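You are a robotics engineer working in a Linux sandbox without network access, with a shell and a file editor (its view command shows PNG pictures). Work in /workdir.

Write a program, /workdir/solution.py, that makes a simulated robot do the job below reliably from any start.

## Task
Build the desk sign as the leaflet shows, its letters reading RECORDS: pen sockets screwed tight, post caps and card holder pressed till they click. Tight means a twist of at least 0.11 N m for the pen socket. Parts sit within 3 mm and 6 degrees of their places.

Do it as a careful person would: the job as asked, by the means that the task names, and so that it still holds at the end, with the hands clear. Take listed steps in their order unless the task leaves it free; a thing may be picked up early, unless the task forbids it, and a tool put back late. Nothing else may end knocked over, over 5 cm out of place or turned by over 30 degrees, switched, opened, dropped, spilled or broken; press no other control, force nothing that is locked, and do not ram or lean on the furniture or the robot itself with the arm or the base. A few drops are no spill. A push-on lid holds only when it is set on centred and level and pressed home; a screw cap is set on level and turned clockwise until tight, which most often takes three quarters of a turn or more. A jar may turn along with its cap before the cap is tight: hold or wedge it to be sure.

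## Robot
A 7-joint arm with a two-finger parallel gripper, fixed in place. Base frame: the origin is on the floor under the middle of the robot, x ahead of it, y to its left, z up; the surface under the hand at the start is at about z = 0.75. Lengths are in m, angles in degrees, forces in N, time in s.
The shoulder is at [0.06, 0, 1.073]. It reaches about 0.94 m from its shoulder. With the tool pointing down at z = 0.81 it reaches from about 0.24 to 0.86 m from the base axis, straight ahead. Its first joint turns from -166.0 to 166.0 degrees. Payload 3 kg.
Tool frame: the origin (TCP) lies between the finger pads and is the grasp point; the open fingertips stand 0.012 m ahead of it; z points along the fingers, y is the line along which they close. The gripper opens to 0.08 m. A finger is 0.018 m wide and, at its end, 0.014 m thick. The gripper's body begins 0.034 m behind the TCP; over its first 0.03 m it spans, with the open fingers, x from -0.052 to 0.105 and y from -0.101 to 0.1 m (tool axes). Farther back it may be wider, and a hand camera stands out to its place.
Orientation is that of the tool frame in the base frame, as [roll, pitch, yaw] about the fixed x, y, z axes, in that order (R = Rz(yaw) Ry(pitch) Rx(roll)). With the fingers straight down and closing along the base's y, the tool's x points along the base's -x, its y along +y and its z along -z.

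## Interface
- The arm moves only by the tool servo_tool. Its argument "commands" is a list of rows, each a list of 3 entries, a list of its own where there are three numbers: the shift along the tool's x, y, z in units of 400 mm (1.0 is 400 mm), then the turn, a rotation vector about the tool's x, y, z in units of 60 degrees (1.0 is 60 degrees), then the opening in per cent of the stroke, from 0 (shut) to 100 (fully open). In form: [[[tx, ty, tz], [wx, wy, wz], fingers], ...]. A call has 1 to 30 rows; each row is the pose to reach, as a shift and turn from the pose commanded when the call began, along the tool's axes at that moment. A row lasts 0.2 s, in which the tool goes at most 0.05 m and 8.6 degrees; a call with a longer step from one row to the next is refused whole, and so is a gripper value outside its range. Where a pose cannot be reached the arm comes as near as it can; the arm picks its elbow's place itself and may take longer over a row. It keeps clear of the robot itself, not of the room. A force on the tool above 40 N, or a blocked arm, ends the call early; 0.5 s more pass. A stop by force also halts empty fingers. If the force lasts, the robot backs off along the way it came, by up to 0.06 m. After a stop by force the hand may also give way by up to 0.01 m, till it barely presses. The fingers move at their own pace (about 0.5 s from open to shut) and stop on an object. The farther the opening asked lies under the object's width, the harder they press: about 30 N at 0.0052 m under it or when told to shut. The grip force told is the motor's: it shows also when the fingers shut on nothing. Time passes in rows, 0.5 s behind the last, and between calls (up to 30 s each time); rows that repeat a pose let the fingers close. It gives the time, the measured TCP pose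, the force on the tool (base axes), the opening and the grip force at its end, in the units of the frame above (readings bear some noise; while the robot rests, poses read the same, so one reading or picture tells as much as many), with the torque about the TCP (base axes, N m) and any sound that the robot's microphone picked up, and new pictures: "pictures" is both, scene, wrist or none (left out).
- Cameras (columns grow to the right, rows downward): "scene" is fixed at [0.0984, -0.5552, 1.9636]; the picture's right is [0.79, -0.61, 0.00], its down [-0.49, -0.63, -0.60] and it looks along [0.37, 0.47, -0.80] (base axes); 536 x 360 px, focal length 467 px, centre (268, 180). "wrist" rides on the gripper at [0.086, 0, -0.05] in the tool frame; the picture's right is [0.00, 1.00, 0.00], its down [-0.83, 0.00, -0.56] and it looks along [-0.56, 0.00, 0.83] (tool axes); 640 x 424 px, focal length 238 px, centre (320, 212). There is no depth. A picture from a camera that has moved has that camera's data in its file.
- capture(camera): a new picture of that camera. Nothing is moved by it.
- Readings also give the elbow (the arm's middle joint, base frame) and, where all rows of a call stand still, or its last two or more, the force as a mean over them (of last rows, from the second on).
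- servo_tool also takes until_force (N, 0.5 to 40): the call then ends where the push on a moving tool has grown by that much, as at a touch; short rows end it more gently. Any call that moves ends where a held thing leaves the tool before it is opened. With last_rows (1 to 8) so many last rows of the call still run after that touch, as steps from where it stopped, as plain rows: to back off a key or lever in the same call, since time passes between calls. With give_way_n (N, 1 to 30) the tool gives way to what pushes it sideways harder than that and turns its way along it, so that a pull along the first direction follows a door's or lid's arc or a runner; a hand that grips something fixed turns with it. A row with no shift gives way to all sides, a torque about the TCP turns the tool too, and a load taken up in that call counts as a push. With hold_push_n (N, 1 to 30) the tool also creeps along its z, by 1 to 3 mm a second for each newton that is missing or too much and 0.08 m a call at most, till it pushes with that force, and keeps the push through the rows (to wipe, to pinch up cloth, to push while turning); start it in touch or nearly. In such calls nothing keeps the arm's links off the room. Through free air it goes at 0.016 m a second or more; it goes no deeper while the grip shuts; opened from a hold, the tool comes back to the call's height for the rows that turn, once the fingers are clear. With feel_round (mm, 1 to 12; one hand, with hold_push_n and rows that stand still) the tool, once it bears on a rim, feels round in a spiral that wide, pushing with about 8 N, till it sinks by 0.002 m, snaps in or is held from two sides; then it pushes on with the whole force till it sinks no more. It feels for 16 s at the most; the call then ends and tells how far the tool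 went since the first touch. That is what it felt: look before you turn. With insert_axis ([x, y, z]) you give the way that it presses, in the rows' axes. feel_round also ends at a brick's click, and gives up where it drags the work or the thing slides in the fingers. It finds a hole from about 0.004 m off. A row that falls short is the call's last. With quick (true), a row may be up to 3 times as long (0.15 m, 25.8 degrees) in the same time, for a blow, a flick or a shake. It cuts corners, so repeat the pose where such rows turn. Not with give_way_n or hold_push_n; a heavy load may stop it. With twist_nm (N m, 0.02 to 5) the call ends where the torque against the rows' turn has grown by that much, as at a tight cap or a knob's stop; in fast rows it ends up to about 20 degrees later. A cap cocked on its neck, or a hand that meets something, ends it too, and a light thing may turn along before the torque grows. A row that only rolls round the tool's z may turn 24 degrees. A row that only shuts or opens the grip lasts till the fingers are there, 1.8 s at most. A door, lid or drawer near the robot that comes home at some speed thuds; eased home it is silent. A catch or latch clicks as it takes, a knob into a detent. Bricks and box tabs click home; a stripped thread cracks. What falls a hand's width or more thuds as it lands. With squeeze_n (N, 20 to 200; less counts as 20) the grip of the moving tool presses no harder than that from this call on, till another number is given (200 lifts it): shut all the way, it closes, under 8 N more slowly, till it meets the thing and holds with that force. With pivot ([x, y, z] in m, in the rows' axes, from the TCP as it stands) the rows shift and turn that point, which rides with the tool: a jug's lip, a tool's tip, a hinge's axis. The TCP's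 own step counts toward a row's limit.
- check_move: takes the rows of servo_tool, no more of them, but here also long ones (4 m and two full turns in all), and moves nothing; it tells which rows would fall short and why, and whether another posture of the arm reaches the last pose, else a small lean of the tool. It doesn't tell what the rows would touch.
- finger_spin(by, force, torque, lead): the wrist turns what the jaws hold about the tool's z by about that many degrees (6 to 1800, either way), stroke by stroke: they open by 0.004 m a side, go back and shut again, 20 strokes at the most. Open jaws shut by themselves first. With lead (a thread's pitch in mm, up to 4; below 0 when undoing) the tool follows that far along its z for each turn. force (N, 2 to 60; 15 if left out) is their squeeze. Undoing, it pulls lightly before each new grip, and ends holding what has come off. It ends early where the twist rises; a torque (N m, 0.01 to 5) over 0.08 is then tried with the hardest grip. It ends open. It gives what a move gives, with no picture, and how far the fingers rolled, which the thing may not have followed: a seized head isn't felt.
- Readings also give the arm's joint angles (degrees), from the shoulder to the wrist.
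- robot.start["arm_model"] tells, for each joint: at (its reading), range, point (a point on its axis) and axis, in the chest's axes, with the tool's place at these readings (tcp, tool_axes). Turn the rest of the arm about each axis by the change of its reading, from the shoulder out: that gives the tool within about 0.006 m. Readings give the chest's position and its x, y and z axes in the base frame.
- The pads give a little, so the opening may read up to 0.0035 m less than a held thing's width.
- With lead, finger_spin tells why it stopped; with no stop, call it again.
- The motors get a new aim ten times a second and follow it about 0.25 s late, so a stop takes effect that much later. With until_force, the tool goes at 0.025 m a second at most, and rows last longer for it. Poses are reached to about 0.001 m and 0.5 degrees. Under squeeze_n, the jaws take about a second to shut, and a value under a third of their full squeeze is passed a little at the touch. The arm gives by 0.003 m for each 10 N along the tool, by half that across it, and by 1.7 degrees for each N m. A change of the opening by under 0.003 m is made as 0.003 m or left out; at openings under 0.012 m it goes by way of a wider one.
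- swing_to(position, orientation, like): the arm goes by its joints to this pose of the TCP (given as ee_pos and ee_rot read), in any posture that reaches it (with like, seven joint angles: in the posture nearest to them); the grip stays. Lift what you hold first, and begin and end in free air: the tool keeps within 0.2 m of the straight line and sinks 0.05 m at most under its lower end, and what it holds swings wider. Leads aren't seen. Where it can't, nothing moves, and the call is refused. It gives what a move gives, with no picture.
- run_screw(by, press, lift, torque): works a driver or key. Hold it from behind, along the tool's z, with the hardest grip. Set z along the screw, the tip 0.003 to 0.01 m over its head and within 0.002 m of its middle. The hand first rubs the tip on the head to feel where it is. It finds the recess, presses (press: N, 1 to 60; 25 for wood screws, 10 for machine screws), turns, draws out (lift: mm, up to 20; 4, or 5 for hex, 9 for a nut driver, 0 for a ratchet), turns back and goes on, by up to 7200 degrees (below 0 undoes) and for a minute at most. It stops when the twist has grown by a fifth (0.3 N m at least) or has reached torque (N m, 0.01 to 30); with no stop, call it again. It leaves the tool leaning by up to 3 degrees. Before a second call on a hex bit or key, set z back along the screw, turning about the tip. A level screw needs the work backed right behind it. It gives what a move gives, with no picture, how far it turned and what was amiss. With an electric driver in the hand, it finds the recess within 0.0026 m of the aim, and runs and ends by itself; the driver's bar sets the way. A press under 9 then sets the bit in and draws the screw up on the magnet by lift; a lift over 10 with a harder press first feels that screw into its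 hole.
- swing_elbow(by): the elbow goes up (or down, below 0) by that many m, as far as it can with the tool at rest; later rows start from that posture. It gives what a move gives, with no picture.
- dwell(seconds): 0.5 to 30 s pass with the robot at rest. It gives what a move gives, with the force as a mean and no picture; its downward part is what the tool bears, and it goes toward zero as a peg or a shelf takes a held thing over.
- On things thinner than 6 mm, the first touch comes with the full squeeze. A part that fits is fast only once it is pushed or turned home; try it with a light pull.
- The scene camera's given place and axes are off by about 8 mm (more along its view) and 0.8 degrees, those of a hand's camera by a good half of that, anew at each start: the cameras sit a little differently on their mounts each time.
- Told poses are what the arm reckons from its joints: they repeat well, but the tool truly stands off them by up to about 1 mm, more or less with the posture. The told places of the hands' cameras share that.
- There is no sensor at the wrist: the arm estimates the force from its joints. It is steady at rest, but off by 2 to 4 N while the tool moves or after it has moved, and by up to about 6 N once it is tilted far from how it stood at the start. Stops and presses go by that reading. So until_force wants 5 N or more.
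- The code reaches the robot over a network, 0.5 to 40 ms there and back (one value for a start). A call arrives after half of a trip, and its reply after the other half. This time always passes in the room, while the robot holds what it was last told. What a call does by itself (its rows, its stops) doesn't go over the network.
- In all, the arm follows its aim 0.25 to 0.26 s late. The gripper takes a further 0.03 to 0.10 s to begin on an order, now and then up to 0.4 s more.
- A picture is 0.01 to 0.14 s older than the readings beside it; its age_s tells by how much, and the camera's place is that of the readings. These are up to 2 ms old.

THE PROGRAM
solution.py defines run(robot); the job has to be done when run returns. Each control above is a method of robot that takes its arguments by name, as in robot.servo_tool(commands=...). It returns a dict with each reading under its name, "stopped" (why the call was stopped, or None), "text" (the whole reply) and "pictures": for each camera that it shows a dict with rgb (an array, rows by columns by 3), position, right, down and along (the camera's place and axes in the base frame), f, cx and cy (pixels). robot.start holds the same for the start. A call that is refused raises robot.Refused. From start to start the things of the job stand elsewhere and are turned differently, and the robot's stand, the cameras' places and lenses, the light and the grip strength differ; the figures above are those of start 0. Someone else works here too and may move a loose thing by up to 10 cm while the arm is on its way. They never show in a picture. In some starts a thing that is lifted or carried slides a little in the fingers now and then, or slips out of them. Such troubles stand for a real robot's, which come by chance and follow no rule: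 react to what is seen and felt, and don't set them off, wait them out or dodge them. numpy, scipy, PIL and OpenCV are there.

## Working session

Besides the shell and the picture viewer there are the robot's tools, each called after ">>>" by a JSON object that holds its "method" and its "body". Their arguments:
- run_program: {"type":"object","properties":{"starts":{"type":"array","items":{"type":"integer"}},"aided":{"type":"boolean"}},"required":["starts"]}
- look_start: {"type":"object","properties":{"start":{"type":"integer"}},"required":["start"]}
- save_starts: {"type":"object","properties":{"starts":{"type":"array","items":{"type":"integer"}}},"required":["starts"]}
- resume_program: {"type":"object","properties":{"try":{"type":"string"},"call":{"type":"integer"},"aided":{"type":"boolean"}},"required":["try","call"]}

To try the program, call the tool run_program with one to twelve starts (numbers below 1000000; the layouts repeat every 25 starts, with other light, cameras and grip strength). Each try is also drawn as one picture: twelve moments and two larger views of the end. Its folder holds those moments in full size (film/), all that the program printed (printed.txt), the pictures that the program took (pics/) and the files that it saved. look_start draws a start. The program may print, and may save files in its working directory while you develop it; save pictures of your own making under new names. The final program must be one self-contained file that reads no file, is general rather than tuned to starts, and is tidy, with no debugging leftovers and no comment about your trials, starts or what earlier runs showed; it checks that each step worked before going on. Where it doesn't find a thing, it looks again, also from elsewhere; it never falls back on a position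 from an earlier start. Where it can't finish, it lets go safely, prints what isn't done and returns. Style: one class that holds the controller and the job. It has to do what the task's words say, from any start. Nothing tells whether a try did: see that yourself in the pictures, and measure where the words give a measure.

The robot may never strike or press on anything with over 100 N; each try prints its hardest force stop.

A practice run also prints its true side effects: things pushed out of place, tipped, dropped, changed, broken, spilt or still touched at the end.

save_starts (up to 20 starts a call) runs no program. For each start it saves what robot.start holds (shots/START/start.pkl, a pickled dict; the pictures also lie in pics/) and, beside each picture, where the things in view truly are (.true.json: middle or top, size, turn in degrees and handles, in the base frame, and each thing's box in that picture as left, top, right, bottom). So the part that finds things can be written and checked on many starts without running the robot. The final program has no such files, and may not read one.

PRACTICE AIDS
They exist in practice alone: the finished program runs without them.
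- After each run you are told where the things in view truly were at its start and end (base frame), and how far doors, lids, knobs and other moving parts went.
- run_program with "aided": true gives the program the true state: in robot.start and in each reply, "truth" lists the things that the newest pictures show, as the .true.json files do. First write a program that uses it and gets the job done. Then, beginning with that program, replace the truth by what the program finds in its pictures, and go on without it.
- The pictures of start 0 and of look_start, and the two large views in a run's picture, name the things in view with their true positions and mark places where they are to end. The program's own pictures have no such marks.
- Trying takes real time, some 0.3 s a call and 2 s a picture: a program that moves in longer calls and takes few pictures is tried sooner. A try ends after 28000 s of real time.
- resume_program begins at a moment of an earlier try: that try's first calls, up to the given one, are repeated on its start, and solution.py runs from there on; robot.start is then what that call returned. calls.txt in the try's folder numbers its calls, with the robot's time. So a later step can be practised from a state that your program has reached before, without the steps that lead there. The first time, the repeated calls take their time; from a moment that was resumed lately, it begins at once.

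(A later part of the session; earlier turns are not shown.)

```bash
cd /workdir && cat src/j_job.py
```

```text
    # ------------------------------------------------------------ planning

    def cheapest(self, thing, tools, openings, costs, may_clear):
        """The best of some poses for taking a thing: its number, its cost and the things in its way."""
        near = [other for other in self.things if may_clear and other is not thing and other not in self.seated.values()
                and norm(middle(other) - middle(thing)) < 0.3]
        world, bother = self.world(thing, *near), np.array([np.inf] + [other.kind.bother for other in near])[:, None]
        best, order = Record(cost=np.inf, number=0), np.argsort(costs)
        for some in np.split(order, range(1000, len(order), 1000)):
            if costs[some[0]] >= best.cost:
                break
            strains = self.strains(tools[some], openings[some], world, [boxes_of(other) for other in near])
            total = costs[some] + np.minimum(strains, bother).sum(0)
            k = total.argmin()
            if total[k] < best.cost:
                best = Record(cost=total[k], number=some[k], T=inverse(thing.T) @ tools[some[k]], opening=openings[some[k]],
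                              in_the_way=list(itertools.compress(near, strains[1:, k] > bother[1:, 0])))
        return best

    def plan(self, thing, seat, freely):
        """The grip to take a thing by, with its next rest unless it can go straight to the seat.

        Freely, the grip may also be askew, or need other parts to be cleared away first.
        """
        kind, options = thing.kind, grips(thing.kind)
        seating = 6 * slant_cost(options.T, seat.most_tilt if seat else 95)
        if seat:
            some, openings = np.isfinite(seating), np.broadcast_to(options.width + PLAY, seating.shape)
            seating[some] += self.strain(self.plinth.T @ seat.T @ options.T[some], openings[some], self.world(thing))
        to_go, then, stops = ways_home(kind, seating.min(0), bool(seat))
        thing.T = squared_up(thing)
        tools = thing.T @ options.T
        costs = slant_cost(tools, 65, 0.4) + to_go
        best = self.cheapest(thing, tools.reshape(-1, 4, 4), np.tile(options.width + PLAY, len(tools)), costs.ravel(), freely)
        best.then, best.rough = then[best.number % len(then)], False
        stop = max(stops, key=lambda stop: stop.side.T[2, :3] @ thing.T[2, :3])
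        if freely and best.cost > stop.cost + ASKEW + 1 and self.sunk(thing) < 5 * MM:
            tools, openings, askew = rough_grips(thing)
            rough = self.cheapest(thing, tools, openings, askew + stop.cost + ASKEW, True)
            if rough.cost < best.cost:
                best, rough.then, rough.rough = rough, stop, True
        best.least = costs.min()
        return best

    def slides(self, thing):
        """The ways to slide a part over what it rests on, with the fingertips on its top."""
        boxes, world, centre = boxes_of(thing), self.world(thing), middle(thing)
        size, axis = np.ptp(corners(boxes), axis=0), thing.T[:3, 2]
        if self.sunk(thing) > 3 * MM or size[2] > 60 * MM:
            return
        opening = max(np.sort(thing.kind.size)[1] - 26 * MM, 0) * (thing.kind is not PLATE)
        poses = bearing_on([centre + size[2] / 2 * UP], range(-45, 46, 5) if size[2] < 30 * MM else [0])
        ways = (thing.T @ SIDES[np.abs(thing.T[2, :3] @ SIDES[:, :3, 2].T).argmax()] @ spins(30))[:, :3, 0]
        if thing.kind.round and abs(axis[2]) < 0.5:
            poses, ways = poses[np.abs(poses[:, :3, 1] @ axis) < 0.85], np.array([axis, -axis])
        first = self.strain(poses, opening, world, 6 * MM, 2 * MM)
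        for way in unit(ways * [1, 1, 0]):
            tools, worst = poses[np.isfinite(first)], first[np.isfinite(first)]
            for by in np.arange(0.02, 0.11, 0.02)[:, None] * way:
                if (not len(tools) or clearance(moved_boxes(pose(by + 3 * MM * UP)[None], boxes), world, 0)[0] < -1.5 * MM
                        or np.ptp(self.level(centre + np.outer([0, 1], by + 0.015 * way))) > 2 * MM):
                    break
                worst = np.maximum(worst, self.strain(shifted(tools, by), opening, world, 6 * MM, 2 * MM))
                costs = SLIDE + worst + (tilt_of(tools) / 45) ** 2 + norm(by) / 0.05
                yield Record(cost=costs.min(), things=[thing], by=by, tool=tools[costs.argmin()], opening=opening, in_the_way=[])
                tools, worst = tools[np.isfinite(worst)], worst[np.isfinite(worst)]

    def tray_slide(self, tray, by):
        """The way to slide a tray, with the open fingers on its bare top."""
        things = [tray] + self.load(tray)
        tools = bearing_on(place(tray.T, grid(80, 20, [TRAY_TOP])), [0])
        costs = SLIDE + norm(by) / 0.1 + norm((tools - tray.T)[:, :2, 3]) / 0.1
        for shift, world in ((0 * by, self.world()), (by, self.world(*things))):
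            costs += self.strain(shifted(tools, shift + 8 * MM * UP), WIDE, world, 7 * MM, 4 * MM)
        swept = moved_boxes(np.array([pose(share * by) for share in (0.5, 1)]), boxes_of(tray)[:1])
        in_the_way = [other for other in self.things + [self.plinth]
                      if other not in things and clearance(swept, boxes_of(other), 5 * MM).min() < 5 * MM]
        return Record(cost=costs.min() + sum(getattr(other.kind, 'bother', np.inf) for other in in_the_way), things=things,
                      by=by, tool=tools[costs.argmin()], opening=WIDE, in_the_way=in_the_way)

    def next_move(self, thing, seat, freely, trays=()):
        """The best way to get at a thing: a grip, or a slide of it or of one of the trays to make room."""
        best = self.plan(thing, seat, freely)
        least = best.least
        if best.cost < least + SLIDE + 0.5:
            return best
        moves = list(self.slides(thing))
        moves += [self.tray_slide(tray, -by * self.site[:3, 1]) for tray in trays for by in (0.12, 0.17)
                  if tray not in self.drawn and norm(middle(tray) - middle(thing)) < 0.3]
        for move in sorted(moves, key=lambda move: move.cost):
            if move.cost + least < best.cost:
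                poses = [other.T for other in move.things]
                shift_all(move.things, move.by)
                move.cost += (self.plan(thing, seat, False) if move.things[0] is thing else self.next_move(thing, seat, True)).cost
                for other, T in zip(move.things, poses):
                    other.T = T
                best = min(best, move, key=lambda move: move.cost)
        return best

    # ------------------------------------------------------------ taking and putting down

    def set_fingers(self, opening, **options):
        self.opening = min(opening, WIDE)
        self.send([self.tool] * 2, **options)

    def aim(self, thing, grip):
        """The hand's pose for a grip, its fingers level where they nearly are."""
        T = thing.T @ grip.T
        return spun(T, T[:3, 3], unit(np.cross(T[:3, 1], UP)), np.degrees(T[2, 1])) if abs(T[2, 1]) < 0.05 else T

    def take(self, thing, grip, label=None):
        kind, world = thing.kind, self.world(thing)
        tool = self.aim(thing, grip)
        spare = clearance(moved_boxes(tool[None], finger_boxes(grip.opening)), world[1:], 6 * MM)[0]
        self.opening = min(grip.opening + 2 * max(spare - 2 * MM, 0), WIDE)
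        away = way_out(tool)
        above = corners(boxes_of(thing))[:, 2].max() - tool[2, 3] + 28 * MM
        self.travel(shifted(tool, above * away))
        self.make_sure_of(thing, self.snap())
        if label and turn_right_way(thing, label)[1]:
            raise Trouble(f'the {kind.name} is the other way round')
        tool = self.aim(thing, grip)
        if not np.isfinite(tightness(tool[None], grip.opening, world, least=-1.5 * MM)[0]):
            raise Trouble(f'the {kind.name} has moved')
        self.settle(shifted(tool, (above - 10 * MM) * away), 1 * MM, 1)
        if self.creep(tool, 9, 4 * MM) and norm((tool - self.tool)[:3, 3]) > 3 * MM:
            self.rise(above)
            self.forget(thing)
            raise Trouble(f'the fingers met something at the {kind.name}')
        self.refit(thing, self.snap(), 4)
        self.settle(self.aim(thing, grip), 1.2 * MM, 1)
        self.set_fingers(0, squeeze_n=kind.squeeze)
        thing.width = min(face.width for face in kind.faces) if grip.rough else grip.opening - PLAY
        if not thing.width - 4.5 * MM < self.gap < grip.opening - PLAY + 2 * MM:
            self.forget(thing)
            raise Trouble(f'the fingers did not close on the {kind.name}')
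        thing.in_hand, self.held = self.between_fingers(inverse(self.tool) @ thing.T, kind), thing
        self.rise(self.sunk(thing) + 12 * MM, 8 * MM)
        self.sidestep()

    def sidestep(self):
        """Takes the hand and what it holds out from under anything that overhangs them."""
        steps = grid(9, 9)
        columns = np.array([shifted(self.tool, step + lift * UP) for step in steps for lift in np.arange(0, 0.1, 0.01)])
        gaps = clearance(moved_boxes(columns, self.movers()), self.world(), 6 * MM).reshape(len(steps), -1)
        here = gaps[len(steps) // 2]
        if here.min() < min(here[0] - 0.5 * MM, 4 * MM):
            self.settle(shifted(self.tool, steps[(gaps.min(1) - 0.01 * norm(steps)).argmax()]), 1 * MM, 1)

    def between_fingers(self, seen, kind):
        """A part's pose in the hand once the pads have squared and centred it."""
        faces = [face for face in kind.faces if abs(face.width - 1.5 * MM - self.gap) < 3.5 * MM]
        if not faces:
            return seen
        frames = seen @ np.vstack([kind.twins @ face.frame for face in faces])
        frame = frames[np.abs(frames[:, 1, 1]).argmax()]
        T = nudged(seen, np.r_[0, 0, 0, np.cross(frame[:3, 1], [0, np.sign(frame[1, 1]), 0])], place(seen, kind.centre))
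        return shifted(T, [0, -place(T, kind.centre)[1], 0])

    def sunk(self, thing):
        """How far a thing has to rise to be out of what it stands in."""
        boxes, world = boxes_of(thing), self.world(thing)
        lifts = np.arange(0, 0.07, 0.002)
        gaps = clearance(moved_boxes(np.array([pose(lift * UP) for lift in lifts]), boxes), world, MM)
        return lifts[np.argmax(gaps > 0)]

    def check_hold(self, view):
        """Fits the held thing's pose in the hand to a picture; it may have slid or turned."""
        thing, axes = self.held, self.tool[:3, :3]
        kind, blockers = thing.kind, self.blockers(thing)
        T, thing.score = sighted(kind, thing.T, view, blockers, (1, 0.3, 1.5), (0.5, 1.5, 0.5), axes)
        if thing.score < 0.8:
            across = unit(np.cross(middle(thing) - view.T[:3, 3], axes[:, 1]))
            slip = (across + 3 * across[2] * UP) / (1 + 3 * across[2] ** 2)
            shifts = np.vstack([np.outer(np.arange(-8, 8.1, 0.6), slip), np.outer(np.arange(4, 45, 0.7), -UP)]) * MM
            turns = [spun(thing.T, self.tool[:3, 3], axes[:, 1], angle) for angle in range(-30, 31, 3)]
            start = best_start(kind, turns, [view], blockers, shifts, 120)[0]
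            other, match = sighted(kind, start, view, blockers, (3, 0.3, 4), (0.5, 10, 0.5), axes)
            moved = norm(turn_between(T, other)) / 100 + norm((other - T)[:3] @ [*kind.centre, 1]) / 0.1
            if match > 1.2 * thing.score + 0.03 + moved:
                T, thing.score = other, match
        thing.T, thing.in_hand = T, inverse(self.tool) @ T
        read(thing, view, blockers)

    def let_go(self):
        self.ease_off()
        thing, self.held = self.held, None
        thing.T = self.tool @ thing.in_hand
        self.set_fingers(self.gap + PLAY + 1.5 * MM)
        self.rise(max(corners(boxes_of(thing))[:, 2].max() - self.tool[2, 3], 0) + 30 * MM, 10 * MM)

    def slide(self, move):
        """Bears on a part or a tray with the fingertips and draws it along."""
        thing, tool, self.opening = move.things[0], move.tool, move.opening
        is_tray, before = thing in self.trays, middle(thing)
        self.travel(shifted(tool, 20 * MM * UP), 1 * MM)
        if not is_tray:
            self.make_sure_of(thing, self.snap())
            tool = shifted(tool, middle(thing) - before)
            self.settle(shifted(tool, 8 * MM * UP), 1 * MM, 1)
        if self.creep(shifted(tool, -6 * MM * UP), 5, 1 * MM):
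            push = dict(hold_push_n=22 if is_tray else 7, insert_axis=(-self.tool[2, :3]).tolist())
            self.send([self.tool] * 6, **push)
            self.send(waypoints(self.tool, shifted(self.tool, move.by), stride=6 * MM), **push)
            shift_all(move.things, move.by)
        self.rise(0.05)
        if is_tray:
            self.drawn.setdefault(thing, before)
            self.follow_up(thing, [self.look_near(thing.T, (0, 0, 0), (0, -40, 260))])
        else:
            self.make_sure_of(thing, self.snap(), 20)

    def free_spots(self, reach):
        """Points of the bare desk in front, up to reach (mm) aside: first those with room that are handy."""
        spots = place(self.site, np.array([(x, y, 0) for x in range(-reach, reach + 1, 40) for y in (-180, -220, -260)]) * MM)
        room = np.minimum(point_gaps(spots, self.world()[1:]).min(1), 0.09)
        cramped = np.maximum(0.56 - norm(spots[:, :2]), 0)
        return spots[np.argsort(cramped - room + 0.02 * norm(spots - self.tool[:3, 3]) + (room < 0.05))]

    def resting_place(self, rest, reach):
        """Where on the free desk to let the held thing go, turned for the next grip, and how it then rests."""
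        thing, world, opening = self.held, self.world(), self.gap + PLAY
        _, side, flat = lay_down(thing, rest.side)
        best = (np.inf, None)
        for spot in self.free_spots(reach)[:24:2]:
            stands = pose(spot) @ spins(15)
            tools = stands @ side @ inverse(thing.in_hand)
            cost = self.strain(tools, opening, world, 4 * MM, -2 * MM)
            cost += np.array([norm(turn_between(self.tool, T)) for T in tools]) / 180
            cost += np.minimum(self.strain(stands @ rest.side.T @ rest.grip, opening, world), 20)
            best = min(best, (cost.min(), stands[cost.argmin()]), key=lambda pair: pair[0])
            if best[0] < 6:
                break
        if best[1] is None:
            raise Trouble(f'the {thing.kind.name} cannot be put down so')
        return best[1] @ side, best[1] @ flat

    def put_aside(self, rest, reach=400):
        """Puts the held thing down on the free desk."""
        thing = self.held
        for _ in range(3):
            goal, flat = self.resting_place(rest, reach)
            self.travel(shifted(goal, 20 * MM * UP) @ inverse(thing.in_hand))
            self.check_hold(self.snap())
            if norm(turn_between(thing.T, goal)) < 6:
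                break
        self.settle(shifted(goal, 6 * MM * UP) @ inverse(thing.in_hand), 0.5 * MM, 1)
        self.creep(shifted(goal, -12 * MM * UP) @ inverse(thing.in_hand), 6, 0.7 * MM)
        flat = shifted(flat, (middle(thing) - place(flat, thing.kind.centre)) * [1, 1, 0])
        self.let_go()
        thing.T = flat
        self.make_sure_of(thing, self.snap())

    # ------------------------------------------------------------ seating

    def seat_seen(self, seat, view):
        """The seat's pose as a picture from close by shows it."""
        T, hosts = self.plinth.T @ seat.T, [self.seated[host] for host in seat.hosts]
        if hosts:
            for host in hosts:
                self.refit(host, view, 4)
            off = [(host.T - self.plinth.T @ place_of.T)[:3, 3] for host, place_of in zip(hosts, seat.hosts)]
            return shifted(T, np.clip(np.mean(off, 0), -MM, MM) * [1, 1, 0])
        near = norm(PLINTH.edges[:, :3] - seat.T[:3, 3]) < 0.06
        rims = make_shape([PLINTH.edges[near]], [PLINTH.boxes])
        blockers = boxes_of(*self.things)
        blockers[:, 3, :3] += 1.5 * MM
        return fit(rims, self.plinth.T, [view], blockers, (1, 1, 0.01, 0.01, 0.01, 0.01), (3, 2, 2))[0] @ seat.T

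    def bring_over(self, seat):
        """Holds the thing just over its seat; gives the thing's pose when it is in."""
        thing, checked = self.held, False
        tools = self.plinth.T @ seat.T @ thing.kind.twins @ inverse(thing.in_hand)
        cost = self.strain(tools, self.gap + PLAY, self.world(), 4 * MM, -1 * MM)
        cost += np.array([norm(turn_between(self.tool, T)) for T in tools]) / 240
        cost += norm(((tools @ CAMERA) - self.plinth.T)[:, :2, 3]) / 0.1
        cost[1:] += 4 * (thing.kind in (PLATE, PACK))       # these keep their fronts to the front
        if not np.isfinite(cost.min()):
            raise Trouble(f'the {thing.kind.name} cannot be seated as it is held')
        twin = thing.kind.twins[cost.argmin()]
        goal = self.plinth.T @ seat.T @ twin
        over = (seat.depth + 14 * MM) * UP
        for _ in range(4):
            self.travel(shifted(goal, over) @ inverse(thing.in_hand), 1 * MM)
            view = self.snap()
            self.check_hold(view)
            if self.follow_up(self.plinth, [view], False) < 0.3 and not checked:
                self.check_plinth()
                goal, checked = self.plinth.T @ seat.T @ twin, True
                continue
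            goal = self.seat_seen(seat, view) @ twin
            if norm((shifted(goal, over) - thing.T)[:3, 3]) < 3 * MM and norm(turn_between(thing.T, goal)) < 3:
                return goal
        raise Trouble(f'the {thing.kind.name} does not come over its seat')

    def insert(self, seat, proud=0.0):
        """Sets the held thing into its seat, but for so many mm; gives the hand's pose when it is home."""
        thing = self.held
        for feel in (2.5, 4, 5):
            goal = self.bring_over(seat)
            tool = goal @ inverse(thing.in_hand)
            self.settle(shifted(tool, (seat.depth + 4 * MM) * UP), 0.4 * MM, 2)
            self.creep(shifted(tool, -2 * MM * UP))
            if (self.tool - tool)[2, 3] > (proud + 1.5) * MM:
                self.send([self.tool] * 3, hold_push_n=10, feel_round=feel, insert_axis=(-self.tool[2, :3]).tolist())
                self.creep(shifted(self.tool, ((tool - self.tool)[2, 3] - 2 * MM) * UP))
            if (self.tool - tool)[2, 3] < (proud + 2) * MM:
                return tool
            self.rise((tool - self.tool)[2, 3] + seat.depth + 14 * MM, 8 * MM)
        raise Trouble(f'the {thing.kind.name} does not go in')

    def press(self, seat):
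        """Sets the held thing on its seat and presses it till it clicks."""
        thing, self.clicked = self.held, False
        self.insert(seat, 3)
        self.send([self.tool] * 12, hold_push_n=30)
        if not self.clicked:
            self.let_go()
            top = shifted(self.tool, place(self.plinth.T @ seat.T, thing.kind.size * UP) + FINGERTIP * UP - self.tool[:3, 3])
            self.set_fingers(0)
            self.travel(hand(top[:3, 3] + 10 * MM * UP, yaw_and_lean(top)[0]), 1 * MM)
            self.creep(shifted(self.tool, -14 * MM * UP))
            self.send([self.tool] * 12, hold_push_n=30)
            if not self.clicked:
                self.creep(shifted(self.tool, -4 * MM * UP), 12, 0.5 * MM)
            self.rise(0.04)
        if not self.clicked:
            raise Trouble(f'the {thing.kind.name} did not click')
        self.fastened.add(seat)

    def screw(self, seat):
        """Sets the held thing on its stud and turns it till it is tight."""
        thing, tool = self.held, self.insert(seat, 4.5)
        self.settle(shifted(tool, (self.tool - tool)[2, 3] * UP), 0.7 * MM, 1)
        self.held, thing.T, rolled = None, self.plinth.T @ seat.T, 0
        for _ in range(3):
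            self.note(self.robot.finger_spin(by=1080, force=15, torque=0.16, lead=1.25))
            rolled += self.reply.get('fingers rolled', 0)
            if self.reply['stopped']:
                break
        self.opening = self.gap
        self.rise(0.05, 10 * MM)
        self.check_plinth()
        if rolled < 1000 or rolled > 3000:
            self.forget(thing)
            raise Trouble(f'the {thing.kind.name} did not take the thread')
        self.fastened.add(seat)

    def misfit(self, thing, seat):
        """How far a part is from its seat, as a share of what the leaflet allows."""
        goal = self.plinth.T @ seat.T
        angle = min(norm(turn_between(thing.T, T)) for T in goal @ thing.kind.twins)
        if thing.kind.round:
            angle = np.degrees(np.arccos(min(thing.T[2, 2], 1)))
        return max(norm(middle(thing) - place(goal, thing.kind.centre)) / (3 * MM), angle / 6)

    def sits(self, thing, seat, view):
        """Whether a picture shows the part in its seat."""
        self.follow_up(self.plinth, [view], False)
        thing.T = self.plinth.T @ seat.T
        seen = self.refit(thing, view, 6) and self.misfit(thing, seat) < 2
        if not (seen and thing.kind.wobble > 1):
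            thing.T = self.plinth.T @ seat.T
        return seen

    def seat_held(self, seat):
        """Brings the held thing home, lets it go and sees that it sits."""
        thing = self.held
        self.tried += [seat] * (seat not in self.tried)
        getattr(self, seat.how)(seat)
        self.seated[seat] = thing
        if self.held:
            self.let_go()
        if seat in self.fastened:
            thing.T = self.plinth.T @ seat.T
        elif not (self.sits(thing, seat, self.snap())
                  or any(self.sits(thing, seat, view) for view in self.look_round(middle(thing), 80, 240, 3))):
            self.forget(thing)
            raise Trouble(f'the {thing.kind.name} does not seem to sit')

    def handle(self, thing, seat):
        """Brings a thing one step nearer to its seat or, with no seat, out of the way."""
        kind, move = thing.kind, self.next_move(thing, seat, bool(seat), self.trays * bool(seat))
        if not np.isfinite(move.cost):
            self.forget(thing)
            raise Trouble(f'there is no room to take the {kind.name}')
        if move.in_the_way:
            self.handle(move.in_the_way[0], None)
        elif hasattr(move, 'by'):
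            self.slide(move)
        else:
            self.take(thing, move, seat.label if seat and len(kind.ways) > 1 and (kind.tells or kind.prints) else None)
            if move.then:
                self.put_aside(move.then, 400 if seat else 120)
            else:
                self.seat_held(seat)

    def work_on(self, seat):
        if self.held and self.held.kind is seat.kind:
            self.seat_held(seat)
            return
        thing = self.choose(seat)
        if seat.how == 'insert' and self.misfit(thing, seat) < 0.8 + thing.kind.wobble / 3:
            self.seated[seat] = thing
        else:
            self.handle(thing, seat)

    def loose(self, kind):
        return [thing for thing in self.things if thing.kind is kind and thing not in self.seated.values()]

    def choose(self, seat):
        """A loose part for the seat, known well enough to be taken."""
        kind = seat.kind
        if kind is LETTER or not self.loose(kind) or self.last in self.lost[-1:]:
            self.seek(kind)
        loose = self.loose(kind)
        if not loose:
            raise Trouble(f'no {kind.name} is to be seen')
        if kind is LETTER:
            self.last = self.choose_letter(loose, seat)
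            return self.last
        if self.last not in loose:
            self.last = min(loose, key=lambda thing: self.plan(thing, seat, False).cost if len(loose) > 1 else 0)
            if kind.hides_itself:
                self.look_again(self.last)
        thing = self.last
        if len(kind.ways) > 1 and (kind.tells or kind.prints):
            self.inspect(thing, lambda: turn_right_way(thing)[0] > 0.3)
            turn_right_way(thing)
        return thing

    def choose_letter(self, loose, seat):
        """The block that reads as the seat's letter, with all the open seats in mind."""
        seats = [seat] + [other for other in SEATS if other.kind is LETTER and other not in (seat, *self.seated)]
        for _ in range(len(loose)):
            worth = np.array([[thing.evidence[:, LETTER.labels.index(other.label)].max() for other in seats] for thing in loose])
            worth[:, 0] = np.where(worth[:, 0] > 1, 1.05, 1) * worth[:, 0]
            rows, columns = linear_sum_assignment(-worth)
            thing = loose[rows[columns.argmin()]]
            if self.last in loose and LETTER.labels[self.last.evidence.max(0).argmax()] == seat.label:
                thing = self.last

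            def sure():
                best = thing.evidence.max(0)
                return (turn_right_way(thing, seat.label)[0] > 0.6
                        and best[LETTER.labels.index(seat.label)] > max(np.sort(best)[-2] + 0.6, 1.0))
            self.inspect(thing, sure)
            if sure():
                return thing
        raise Trouble(f'no letter reads {seat.label}')

    def recover(self):
        """Gets the hand clear after some trouble, and empty if what it holds can be put down."""
        thing = self.held
        if not thing:
            self.set_fingers(self.gap + 6 * MM)
            self.rise(0.04)
            return
        self.rise(self.sunk(thing) + 10 * MM, 8 * MM)
        stops = ways_home(thing.kind, np.zeros(len(grips(thing.kind).cost)), False)[2]
        self.put_aside(min(stops, key=lambda rest: lay_down(thing, rest.side)[0]))

    def attempt(self, step, *details):
        """Does a step, and recovers if it goes wrong."""
        for action in (lambda: step(*details), self.recover):
            try:
                return action()
            except (Trouble, self.robot.Refused) as trouble:
                print(trouble)

    def look_over(self):
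        """Looks the sign over from the front; what isn't seen in its seat is no longer taken for home."""
        views = self.tour([((0.6 * x, 0), (x, -130)) for x in (120, 0, -120)], 250)
        self.follow_up(self.plinth, views)
        self.review(views)

    def open_seats(self):
        return [seat for seat in SEATS if seat not in self.seated]

    def build(self):
        """Works through the leaflet till each part is seen to be home, or a seat has had its tries."""
        tries = dict.fromkeys(SEATS, 15)
        for _ in range(3):
            while self.open_seats():
                seat = self.open_seats()[0]
                if tries[seat] <= 0:
                    return
                self.attempt(self.work_on, seat)
                tries[seat] -= 1 if self.loose(seat.kind) else 3
            self.attempt(self.look_over)
            if not self.open_seats():
                return

    def push_back(self, tray):
        """Slides a tray back to where it stood."""
        by = self.drawn[tray] - middle(tray)
        if norm(by) > 15 * MM:
            move = self.tray_slide(tray, by * min(0.175 / norm(by), 1))
            if not np.isfinite(move.cost) or move.in_the_way:
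                raise Trouble('a tray cannot be pushed back')
            self.slide(move)

    def leave(self):
        """Sets down what the hand still holds, and takes the hand clear of the desk."""
        if self.held:
            self.travel(shifted(self.tool, self.free_spots(400)[0] + 0.15 * UP - self.tool[:3, 3]))
            self.creep(shifted(self.tool, -0.16 * UP), stride=4 * MM)
            self.let_go()
        self.travel(self.site @ hand((0, -0.2, 0.25), 90))

    def run(self):
        try:
            self.find_plinth()
            self.survey()
        except (Trouble, self.robot.Refused) as trouble:
            print(trouble)
        else:
            self.build()
            for tray in 2 * list(self.drawn) * (not self.held):
                self.attempt(self.push_back, tray)
            self.attempt(self.leave)
        undone = [f'{seat.kind.name} {seat.label}'.strip() for seat in self.open_seats()]
        print('not done: ' + ', '.join(undone) if undone else 'the sign is built')


def run(robot):
    SignBuilder(robot).run()
```

```bash
cd /workdir && cat src/a_geom.py src/b_shapes.py src/c_parts.py
```

```text
"""Builds the desk sign with one arm and the camera on its hand.

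Every part is found by fitting its outline to wrist pictures, taken by a grip that is
checked against a model of the desk, stood up first if it lies, and set into the plinth.
Lengths are in m and angles in degrees; poses are 4 x 4 matrices in the base frame.
"""
import itertools

import cv2
import numpy as np
from scipy.optimize import linear_sum_assignment
from scipy.spatial.transform import Rotation

MM = 0.001
UP = np.array([0.0, 0.0, 1.0])


class Record:
    """Named values that belong together."""

    def __init__(self, **values):
        vars(self).update(values)


# ---------------------------------------------------------------- poses

def pose(p=(0, 0, 0), R=None):
    T = np.eye(4)
    T[:3, 3] = p
    if R is not None:
        T[:3, :3] = R
    return T


def turn(axis, angle):
    """The pose that turns by angle about 'x', 'y' or 'z'."""
    i, j = {'x': (1, 2), 'y': (2, 0), 'z': (0, 1)}[axis]
    T = np.eye(4)
    T[i, i] = T[j, j] = np.cos(np.radians(angle))
    T[j, i] = np.sin(np.radians(angle))
    T[i, j] = -T[j, i]
    return T


def at(x=0.0, y=0.0, z=0.0, yaw=0.0):
    """A level pose, its place given in mm."""
    return pose(np.array([x, y, z]) * MM) @ turn('z', yaw)


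def inverse(T):
    return pose(-T[:3, :3].T @ T[:3, 3], T[:3, :3].T)


def place(T, points):
    return np.asarray(points) @ T[:3, :3].T + T[:3, 3]


def shifted(T, by):
    """A pose, or a stack of poses, moved by a vector."""
    return T + (pose(by) - np.eye(4))


def nudged(T, twist, centre):
    """T after a shift twist[:3] and a turn twist[3:] (radians) about centre."""
    R = Rotation.from_rotvec(twist[3:]).as_matrix()
    return pose(centre + twist[:3] - R @ centre, R) @ T


def turn_between(A, B):
    """The rotation vector (base axes, degrees) that takes the axes of A to those of B."""
    return Rotation.from_matrix(B[:3, :3] @ A[:3, :3].T).as_rotvec(degrees=True)


def heading(v):
    return np.degrees(np.arctan2(v[1], v[0]))


def wrap(angle):
    return (angle + 180.0) % 360.0 - 180.0


def norm(v):
    return np.linalg.norm(v, axis=-1)


def unit(v):
    return v / np.maximum(norm(v), 1e-12)[..., None]


def hand(p, yaw, tilt=0.0):
    """Fingers down with the camera looking along yaw; tilt swings the fingers that way."""
    return pose(p) @ turn('z', yaw) @ turn('y', 180.0 - tilt)


# ---------------------------------------------------------------- shapes
# A shape is a set of edge points (for pictures) and of boxes (for hiding and for clearance).
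# An edge row holds: point, direction, the two faces' normals, the least and the most of those
# faces that look at the camera while the edge shows, and the side on which it is brighter.

SHARP, OUTLINE, HOLLOW = (1, 2), (1, 1), (2, 2)


def edge_rows(a, b, first, second, rule, bright=(0, 0, 0), step=2.0):
    a, b = np.array(a, float), np.array(b, float)
    length = norm(b - a)
    step = step if length < 4.5 else min(step, length / 10)
    count = max(1, int((length - 1.0) / step))
    share = 0.5 + (np.arange(count) - (count - 1) / 2) * step / length
    rest = np.r_[(b - a) / length, first, second, rule, bright]
    return np.c_[(a + share[:, None] * (b - a)) * MM, np.tile(rest, (count, 1))]


def sides(outline):
    """For an anticlockwise outline: each side's ends, its normal and that of the side before."""
    outline = np.array(outline, float)
    run = unit(np.roll(outline, -1, 0) - outline)
    out = np.c_[run[:, 1], -run[:, 0], np.zeros(len(run))]
    return zip(outline, np.roll(outline, -1, 0), out, np.roll(out, 1, 0))


def rectangle(w, d, x=0.0, y=0.0):
    return [(x + i * w / 2, y + j * d / 2) for i, j in ((-1, -1), (1, -1), (1, 1), (-1, 1))]


def circle(d, x=0.0, y=0.0):
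    a = np.arange(32) * np.pi / 16
    return np.c_[x + d / 2 * np.cos(a), y + d / 2 * np.sin(a)]


def prism(outline, low, high, step=2.0):
    upright = OUTLINE if len(outline) > 16 else SHARP
    return np.vstack([rows for a, b, out, before in sides(outline) for rows in (
        edge_rows([*a, high], [*b, high], out, UP, SHARP, step=step),
        edge_rows([*a, low], [*b, low], out, -UP, SHARP, step=step),
        edge_rows([*a, low], [*a, high], out, before, upright, step=step))])


def barrel(lower, upper, low, high):
    """The outline of a round stretch that goes from the lower diameter to the upper."""
    return np.vstack([edge_rows([*a * lower, low], [*a * upper, high], out, before, OUTLINE, step=3)
                      for a, _, out, before in sides(circle(1))])


def mouth(outline, z, facing=UP):
    """The rim of a hole."""
    return np.vstack([edge_rows([*a, z], [*b, z], facing, facing, HOLLOW)
                      for a, b, _, _ in sides(outline)])


def recess(outline, floor, rim):
    """The border of a recess's pale floor, as it shows from steeply enough above."""
    rows = []
    for a, b, out, _ in sides(outline):
        slope = (rim - floor) / np.ptp(np.array(outline) @ out[:2])
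        rows += [edge_rows([*a, floor], [*b, floor], -out, UP + slope * out, HOLLOW, -out, 2.5),
                 edge_rows([*a, rim], [*b, rim], -out, UP - slope * out, OUTLINE, -out, 2.5)]
    return np.vstack(rows)


def moved_edges(T, rows):
    rows = rows.copy()
    rows[:, :3] = place(T, rows[:, :3])
    for k in (3, 6, 9, 14):
        rows[:, k:k + 3] = rows[:, k:k + 3] @ T[:3, :3].T
    return rows


def box(x, y, z, frame=np.eye(4)):
    """A box between the given bounds (mm): its pose, with the half sizes in the last row."""
    bounds = np.array([x, y, z], float) * MM
    B = frame @ pose(bounds.mean(1))
    B[3, :3] = np.ptp(bounds, axis=1) / 2
    return B[None]


def block(w, d, low, high, frame=np.eye(4)):
    return box((-w / 2, w / 2), (-d / 2, d / 2), (low, high), frame)


def drum(d, low, high, frame=np.eye(4)):
    return np.vstack([block(0.94 * d, 0.46 * d, low, high, frame @ turn('z', a))
                      for a in (0, 45, 90, 135)])


def moved_boxes(T, boxes):
    """The boxes as they stand for a pose T, or for each of a stack of poses."""
    out = T[..., None, :, :3] @ boxes[..., :3, :]
    out[..., :3, 3] += T[..., None, :3, 3]
    out[..., 3, :] = boxes[..., 3, :]
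    return out


def corners(boxes):
    signs = np.array(list(itertools.product((-1, 1), repeat=3)))
    offsets = np.einsum('bij,bkj->bki', boxes[:, :3, :3], signs * boxes[:, None, 3, :3])
    return (boxes[:, None, :3, 3] + offsets).reshape(-1, 3)


def hidden(eye, points, boxes, grow=0.0):
    """Which points some box hides from the eye."""
    if not len(boxes) or not len(points):
        return np.zeros(len(points), bool)
    middle = points.mean(0)
    sight = middle - eye
    rel = boxes[:, :3, 3] - eye
    off = rel - np.clip(rel @ sight / (sight @ sight), 0, 1)[:, None] * sight
    boxes = boxes[norm(off) < norm(boxes[:, 3, :3]) + norm(points - middle).max() + abs(grow)]
    R, half = boxes[:, :3, :3], boxes[:, None, 3, :3] + grow
    start = np.einsum('bi,bij->bj', eye - boxes[:, :3, 3], R)[:, None]
    run = (points - eye) @ R + 1e-12
    a, b = (-half - start) / run, (half - start) / run
    enter, leave = np.minimum(a, b).max(-1), np.maximum(a, b).min(-1)
    return ((enter < leave) & (enter < 1) & (leave > 0)).any(0)


def box_gaps(A, B):
    """How far apart two equally long lists of boxes are at least, pair by pair."""
    a, b = A[:, :3, :3].swapaxes(1, 2), B[:, :3, :3].swapaxes(1, 2)
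    across = np.cross(a[:, :, None], b[:, None]).reshape(-1, 9, 3)
    across = np.where(norm(across)[..., None] > 1e-3, unit(across), a[:, :1])
    axes = np.concatenate([a, b, across], 1)
    apart = np.abs(axes @ (B[:, :3, 3] - A[:, :3, 3])[..., None])
    for S in (A, B):
        apart = apart - np.abs(axes @ S[:, :3, :3]) @ S[:, 3, :3, None]
    return apart[..., 0].max(1)


def point_gaps(points, boxes):
    """The distance from each point to each box."""
    local = np.tensordot(points, boxes[:, :3, :3], (-1, 1))
    local = local - np.einsum('bi,bij->bj', boxes[:, :3, 3], boxes[:, :3, :3])
    return norm(np.maximum(np.abs(local) - boxes[:, 3, :3], 0))


def clearance(movers, boxes, enough):
    """For each set of moving boxes, its least gap to the fixed boxes, up to enough."""
    gaps = np.full(len(movers), float(enough))
    rough = point_gaps(movers[..., :3, 3], boxes) - norm(movers[..., 3, :3])[..., None]
    which, own, other = np.nonzero(rough < enough)
    for k in range(0, len(which), 20000):
        some = slice(k, k + 20000)
        np.minimum.at(gaps, which[some], box_gaps(movers[which[some], own[some]], boxes[other[some]]))
    return gaps


# ---------------------------------------------------------------- the things
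# Sizes are in mm. A thing's frame has its origin under its middle, z up and y to its back.

DESK = 0.75
NO_BOXES = np.zeros((0, 4, 4))
SAME = np.eye(4)[None]


def make_shape(edges, boxes, hides_itself=False, round=False, pivot=None, **more):
    boxes = np.vstack(boxes)
    ends = corners(boxes)
    centre = (ends.min(0) + ends.max(0)) / 2
    return Record(edges=np.vstack(edges), boxes=boxes, hides_itself=hides_itself, round=round, centre=centre,
                  pivot=centre if pivot is None else pivot, size=np.ptp(ends, axis=0), **more)


PLINTH_TOP, TRAY_TOP = 24, 14
SLOTS = [(40 * k, -60) for k in range(-3, 4)]
STUDS = [(76, -6), (130, -6)]
POST_HOLES = [(-89.5, 58), (89.5, 58)]
POT_SEAT, HOLDER_SEAT, INKPOT_SEAT = (-126, -6), (-51, -6), (20, -6)

PLINTH = make_shape(
    [recess(rectangle(27, 17, *slot), 14, 22) for slot in SLOTS]
    + [recess(rectangle(19.4, 19.4, *hole), 8, 22) for hole in POST_HOLES]
    + [recess(outline, 16, 22) for outline in (
        circle(37, *POT_SEAT), rectangle(51, 31.2, *HOLDER_SEAT), rectangle(32, 25.1, *INKPOT_SEAT))]
    + [moved_edges(at(*stud), prism(circle(6.2), PLINTH_TOP, 32.3)[::2]) for stud in STUDS],
    [block(320, 160, 0, PLINTH_TOP)] + [block(6, 6, 0, 33, at(*stud)) for stud in STUDS])

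LETTER_TRAY = make_shape([prism(rectangle(260, 240), 0, TRAY_TOP, 4)], [block(260, 240, 0, TRAY_TOP)])
FITTINGS_TRAY = make_shape(
    [LETTER_TRAY.edges, prism(rectangle(109, 29, -65, 85), TRAY_TOP, 32, 4),
     prism(rectangle(109, 29, 70, 85), TRAY_TOP, 50, 4)],
    [LETTER_TRAY.boxes, block(110, 30, 0, 32, at(-65, 85)), block(110, 30, 0, 50, at(70, 85))], True)

SLOPE = turn('x', 52.5)
LEAFLET = make_shape(
    [moved_edges(SLOPE, edge_rows([*a, 4], [*b, 4], UP, UP, HOLLOW, -out, 4))
     for a, b, out, _ in sides(rectangle(425, 320, 0, 162))],
    [box((-214, 214), (0, 335), (-200, 5), SLOPE)])

# Seen from the plinth: the desk, and the room that the hand leaves to what else stands on it.
SURROUNDINGS = np.vstack([
    box((-1500, 1500), (-500, 900), (-100, 0)), box((0, 400), (0, 470), (0, 100), at(494, -55, 0, -5)),
    box((-900, -520), (150, 420), (0, 90)), box((-900, 900), (360, 900), (0, 330))])


def spins(step):
    return np.array([turn('z', angle) for angle in range(0, 360, step)])


def with_flip(poses, height):
    """The poses, and the same with the part end over end."""
    return np.vstack([poses, poses @ at(z=height) @ turn('x', 180)])


def jaw_faces(width, breadth, low, high, heights, frame=np.eye(4), cost=0.0):
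    """Two faces to grip, width apart along the frame's y; the heights are where on them."""
    return Record(width=width * MM, breadth=breadth, low=low, high=high, heights=heights, frame=frame, cost=cost)


def make_part(name, count, colour, edges, boxes, twins, faces, ways=SAME, hides_itself=False, **more):
    """Twins are the turns that leave a part the same; ways are those that only keep its outline."""
    more = {'fill': 0.75, 'probes': (7,), 'squeeze': 200, 'bother': 6, 'wobble': 0.01, 'labels': ' ',
            'prints': [], 'tells': [], **more}
    return make_shape(edges, boxes, hides_itself, len(twins) > 4, name=name, count=count, colour=colour,
                      twins=twins, ways=ways, faces=faces, cache={}, **more)


ACROSS = turn('z', 90)
HOLDER_SECTION = [(-15, 0), (15, 0), (15, 34), (7, 34), (7, 12), (-7, 12), (-7, 34), (-15, 34)]

SOCKET = make_part(
    'pen socket', 2, 'brass', [prism(circle(22), 0, 48)], [drum(22, 0, 48)], spins(15),
    [jaw_faces(22, 8, 0, 48, (8, 16, 24, 32, 40)),
     jaw_faces(48, 16, -8, 8, (0,), at(z=24) @ turn('x', 90), 1.5)], with_flip(SAME, 48))
POST = make_part(
    'post', 2, 'steel', [prism(rectangle(18, 18), 0, 88, 3)], [block(18, 18, 0, 88)], SAME,
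    [jaw_faces(18, 18, 0, 88, (10, 27, 44, 61, 78), frame, cost) for frame, cost in ((np.eye(4), 0), (ACROSS, 0.3))],
    with_flip(spins(90), 88), fill=0.2, probes=(10, 84))
PLATE = make_part(
    'name plate', 1, 'teal', [prism(rectangle(172, 5), 0, 60, 4)], [block(172, 5, 0, 60)], spins(180),
    [jaw_faces(5, 130, 0, 60, (10, 30, 48), at(-21))], with_flip(SAME, 60), fill=0.4, bother=np.inf)
CAP = make_part(
    'post cap', 2, 'brass', [prism(rectangle(25, 25), 0, 14)], [block(25, 25, 0, 14)], spins(90),
    [jaw_faces(25, 25, 0, 14, (7,))], with_flip(SAME, 14))
HOLDER = make_part(
    'card holder', 1, 'grey',
    [moved_edges(ACROSS @ turn('x', 90), prism(HOLDER_SECTION, -25, 25)),
     *(edge_rows([*a, 12], [*b, 12], out, out, HOLLOW) for a, b, out, _ in sides(rectangle(50, 30)))],
    [block(50, 30, 0, 12), box((-25, 25), (-15, -7), (0, 34)), box((-25, 25), (7, 15), (0, 34))], spins(180),
    [jaw_faces(30, 50, 0, 34, (10, 17, 24)), jaw_faces(50, 8, 0, 34, (10, 17, 24), ACROSS @ at(11), 0.5)],
    hides_itself=True)
INKPOT = make_part(
    'inkpot', 1, 'violet', [prism(rectangle(29, 22.3), 0, 37), prism(circle(21), 37, 53.5)],
    [block(30, 23, 0, 38), drum(21, 38, 54)], spins(180),
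    [jaw_faces(23, 28, 0, 37, (12, 20, 28)), jaw_faces(30, 21, 0, 37, (12, 20, 28), ACROSS, 0.3)],
    hides_itself=True, fill=0.3)
POT = make_part(
    'clip pot', 1, 'orange', [prism(circle(35.7), 0, 34)], [drum(36, 0, 34)], spins(15),
    [jaw_faces(36, 8, 0, 34, (10, 17, 24))], with_flip(SAME, 34))
PACK = make_part(
    'card pack', 1, 'mint', [prism(rectangle(88, 12), 0, 52, 3)], [block(88, 12, 0, 52)], spins(180),
    [jaw_faces(12, 88, 0, 52, (10, 26, 42)), jaw_faces(52, 12, -44, 44, (-32, 0, 32), at(z=26) @ turn('y', 90) @ ACROSS, 3.0)],
    with_flip(SAME, 52), squeeze=20, bother=20)
LETTER = make_part(
    'letter', 7, 'ivory', [prism(rectangle(25.8, 15.8), 0, 44)], [block(26, 16, 0, 44)], SAME,
    [jaw_faces(16, 26, 0, 44, (7, 14, 22, 30, 37)), jaw_faces(26, 16, 0, 44, (7, 14, 22, 30, 37), ACROSS, 0.3)],
    with_flip(spins(180), 44))
RED_PEN, BLUE_PEN = (make_part(
    f'{colour} pen', 1, colour, [barrel(10, 10, 16, 100), barrel(10, 7.4, 100, 131), mouth(circle(7), 131.5)],
    [drum(10, 0, 132)], spins(15), [jaw_faces(10, 8, 0, 132, (66, 92, 112))], with_flip(SAME, 132),
    bother=np.inf, wobble=3, pivot=33 * MM * UP)
    for colour in ('red', 'blue'))
PARTS = [PLATE, PACK, RED_PEN, BLUE_PEN, POST, INKPOT, POT, SOCKET, CAP, HOLDER, LETTER]

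# Where the trays have seats for parts: the tray, the part and its pose in the tray.
BERTHS = ([(0, LETTER, at(x, -85, 8)) for x in (-90, -30, 30, 90)] + [(0, LETTER, at(x, -20, 8)) for x in (-60, 0, 60)]
          + [(0, POST, at(x, 48, 8)) for x in (-95, -40)]
          + [(0, PLATE, at(0, 100, 8)), (1, PACK, at(-65, 85, 18))]
          + [(1, pen, at(x, 85, 18)) for x in (39, 99) for pen in (RED_PEN, BLUE_PEN)])
```

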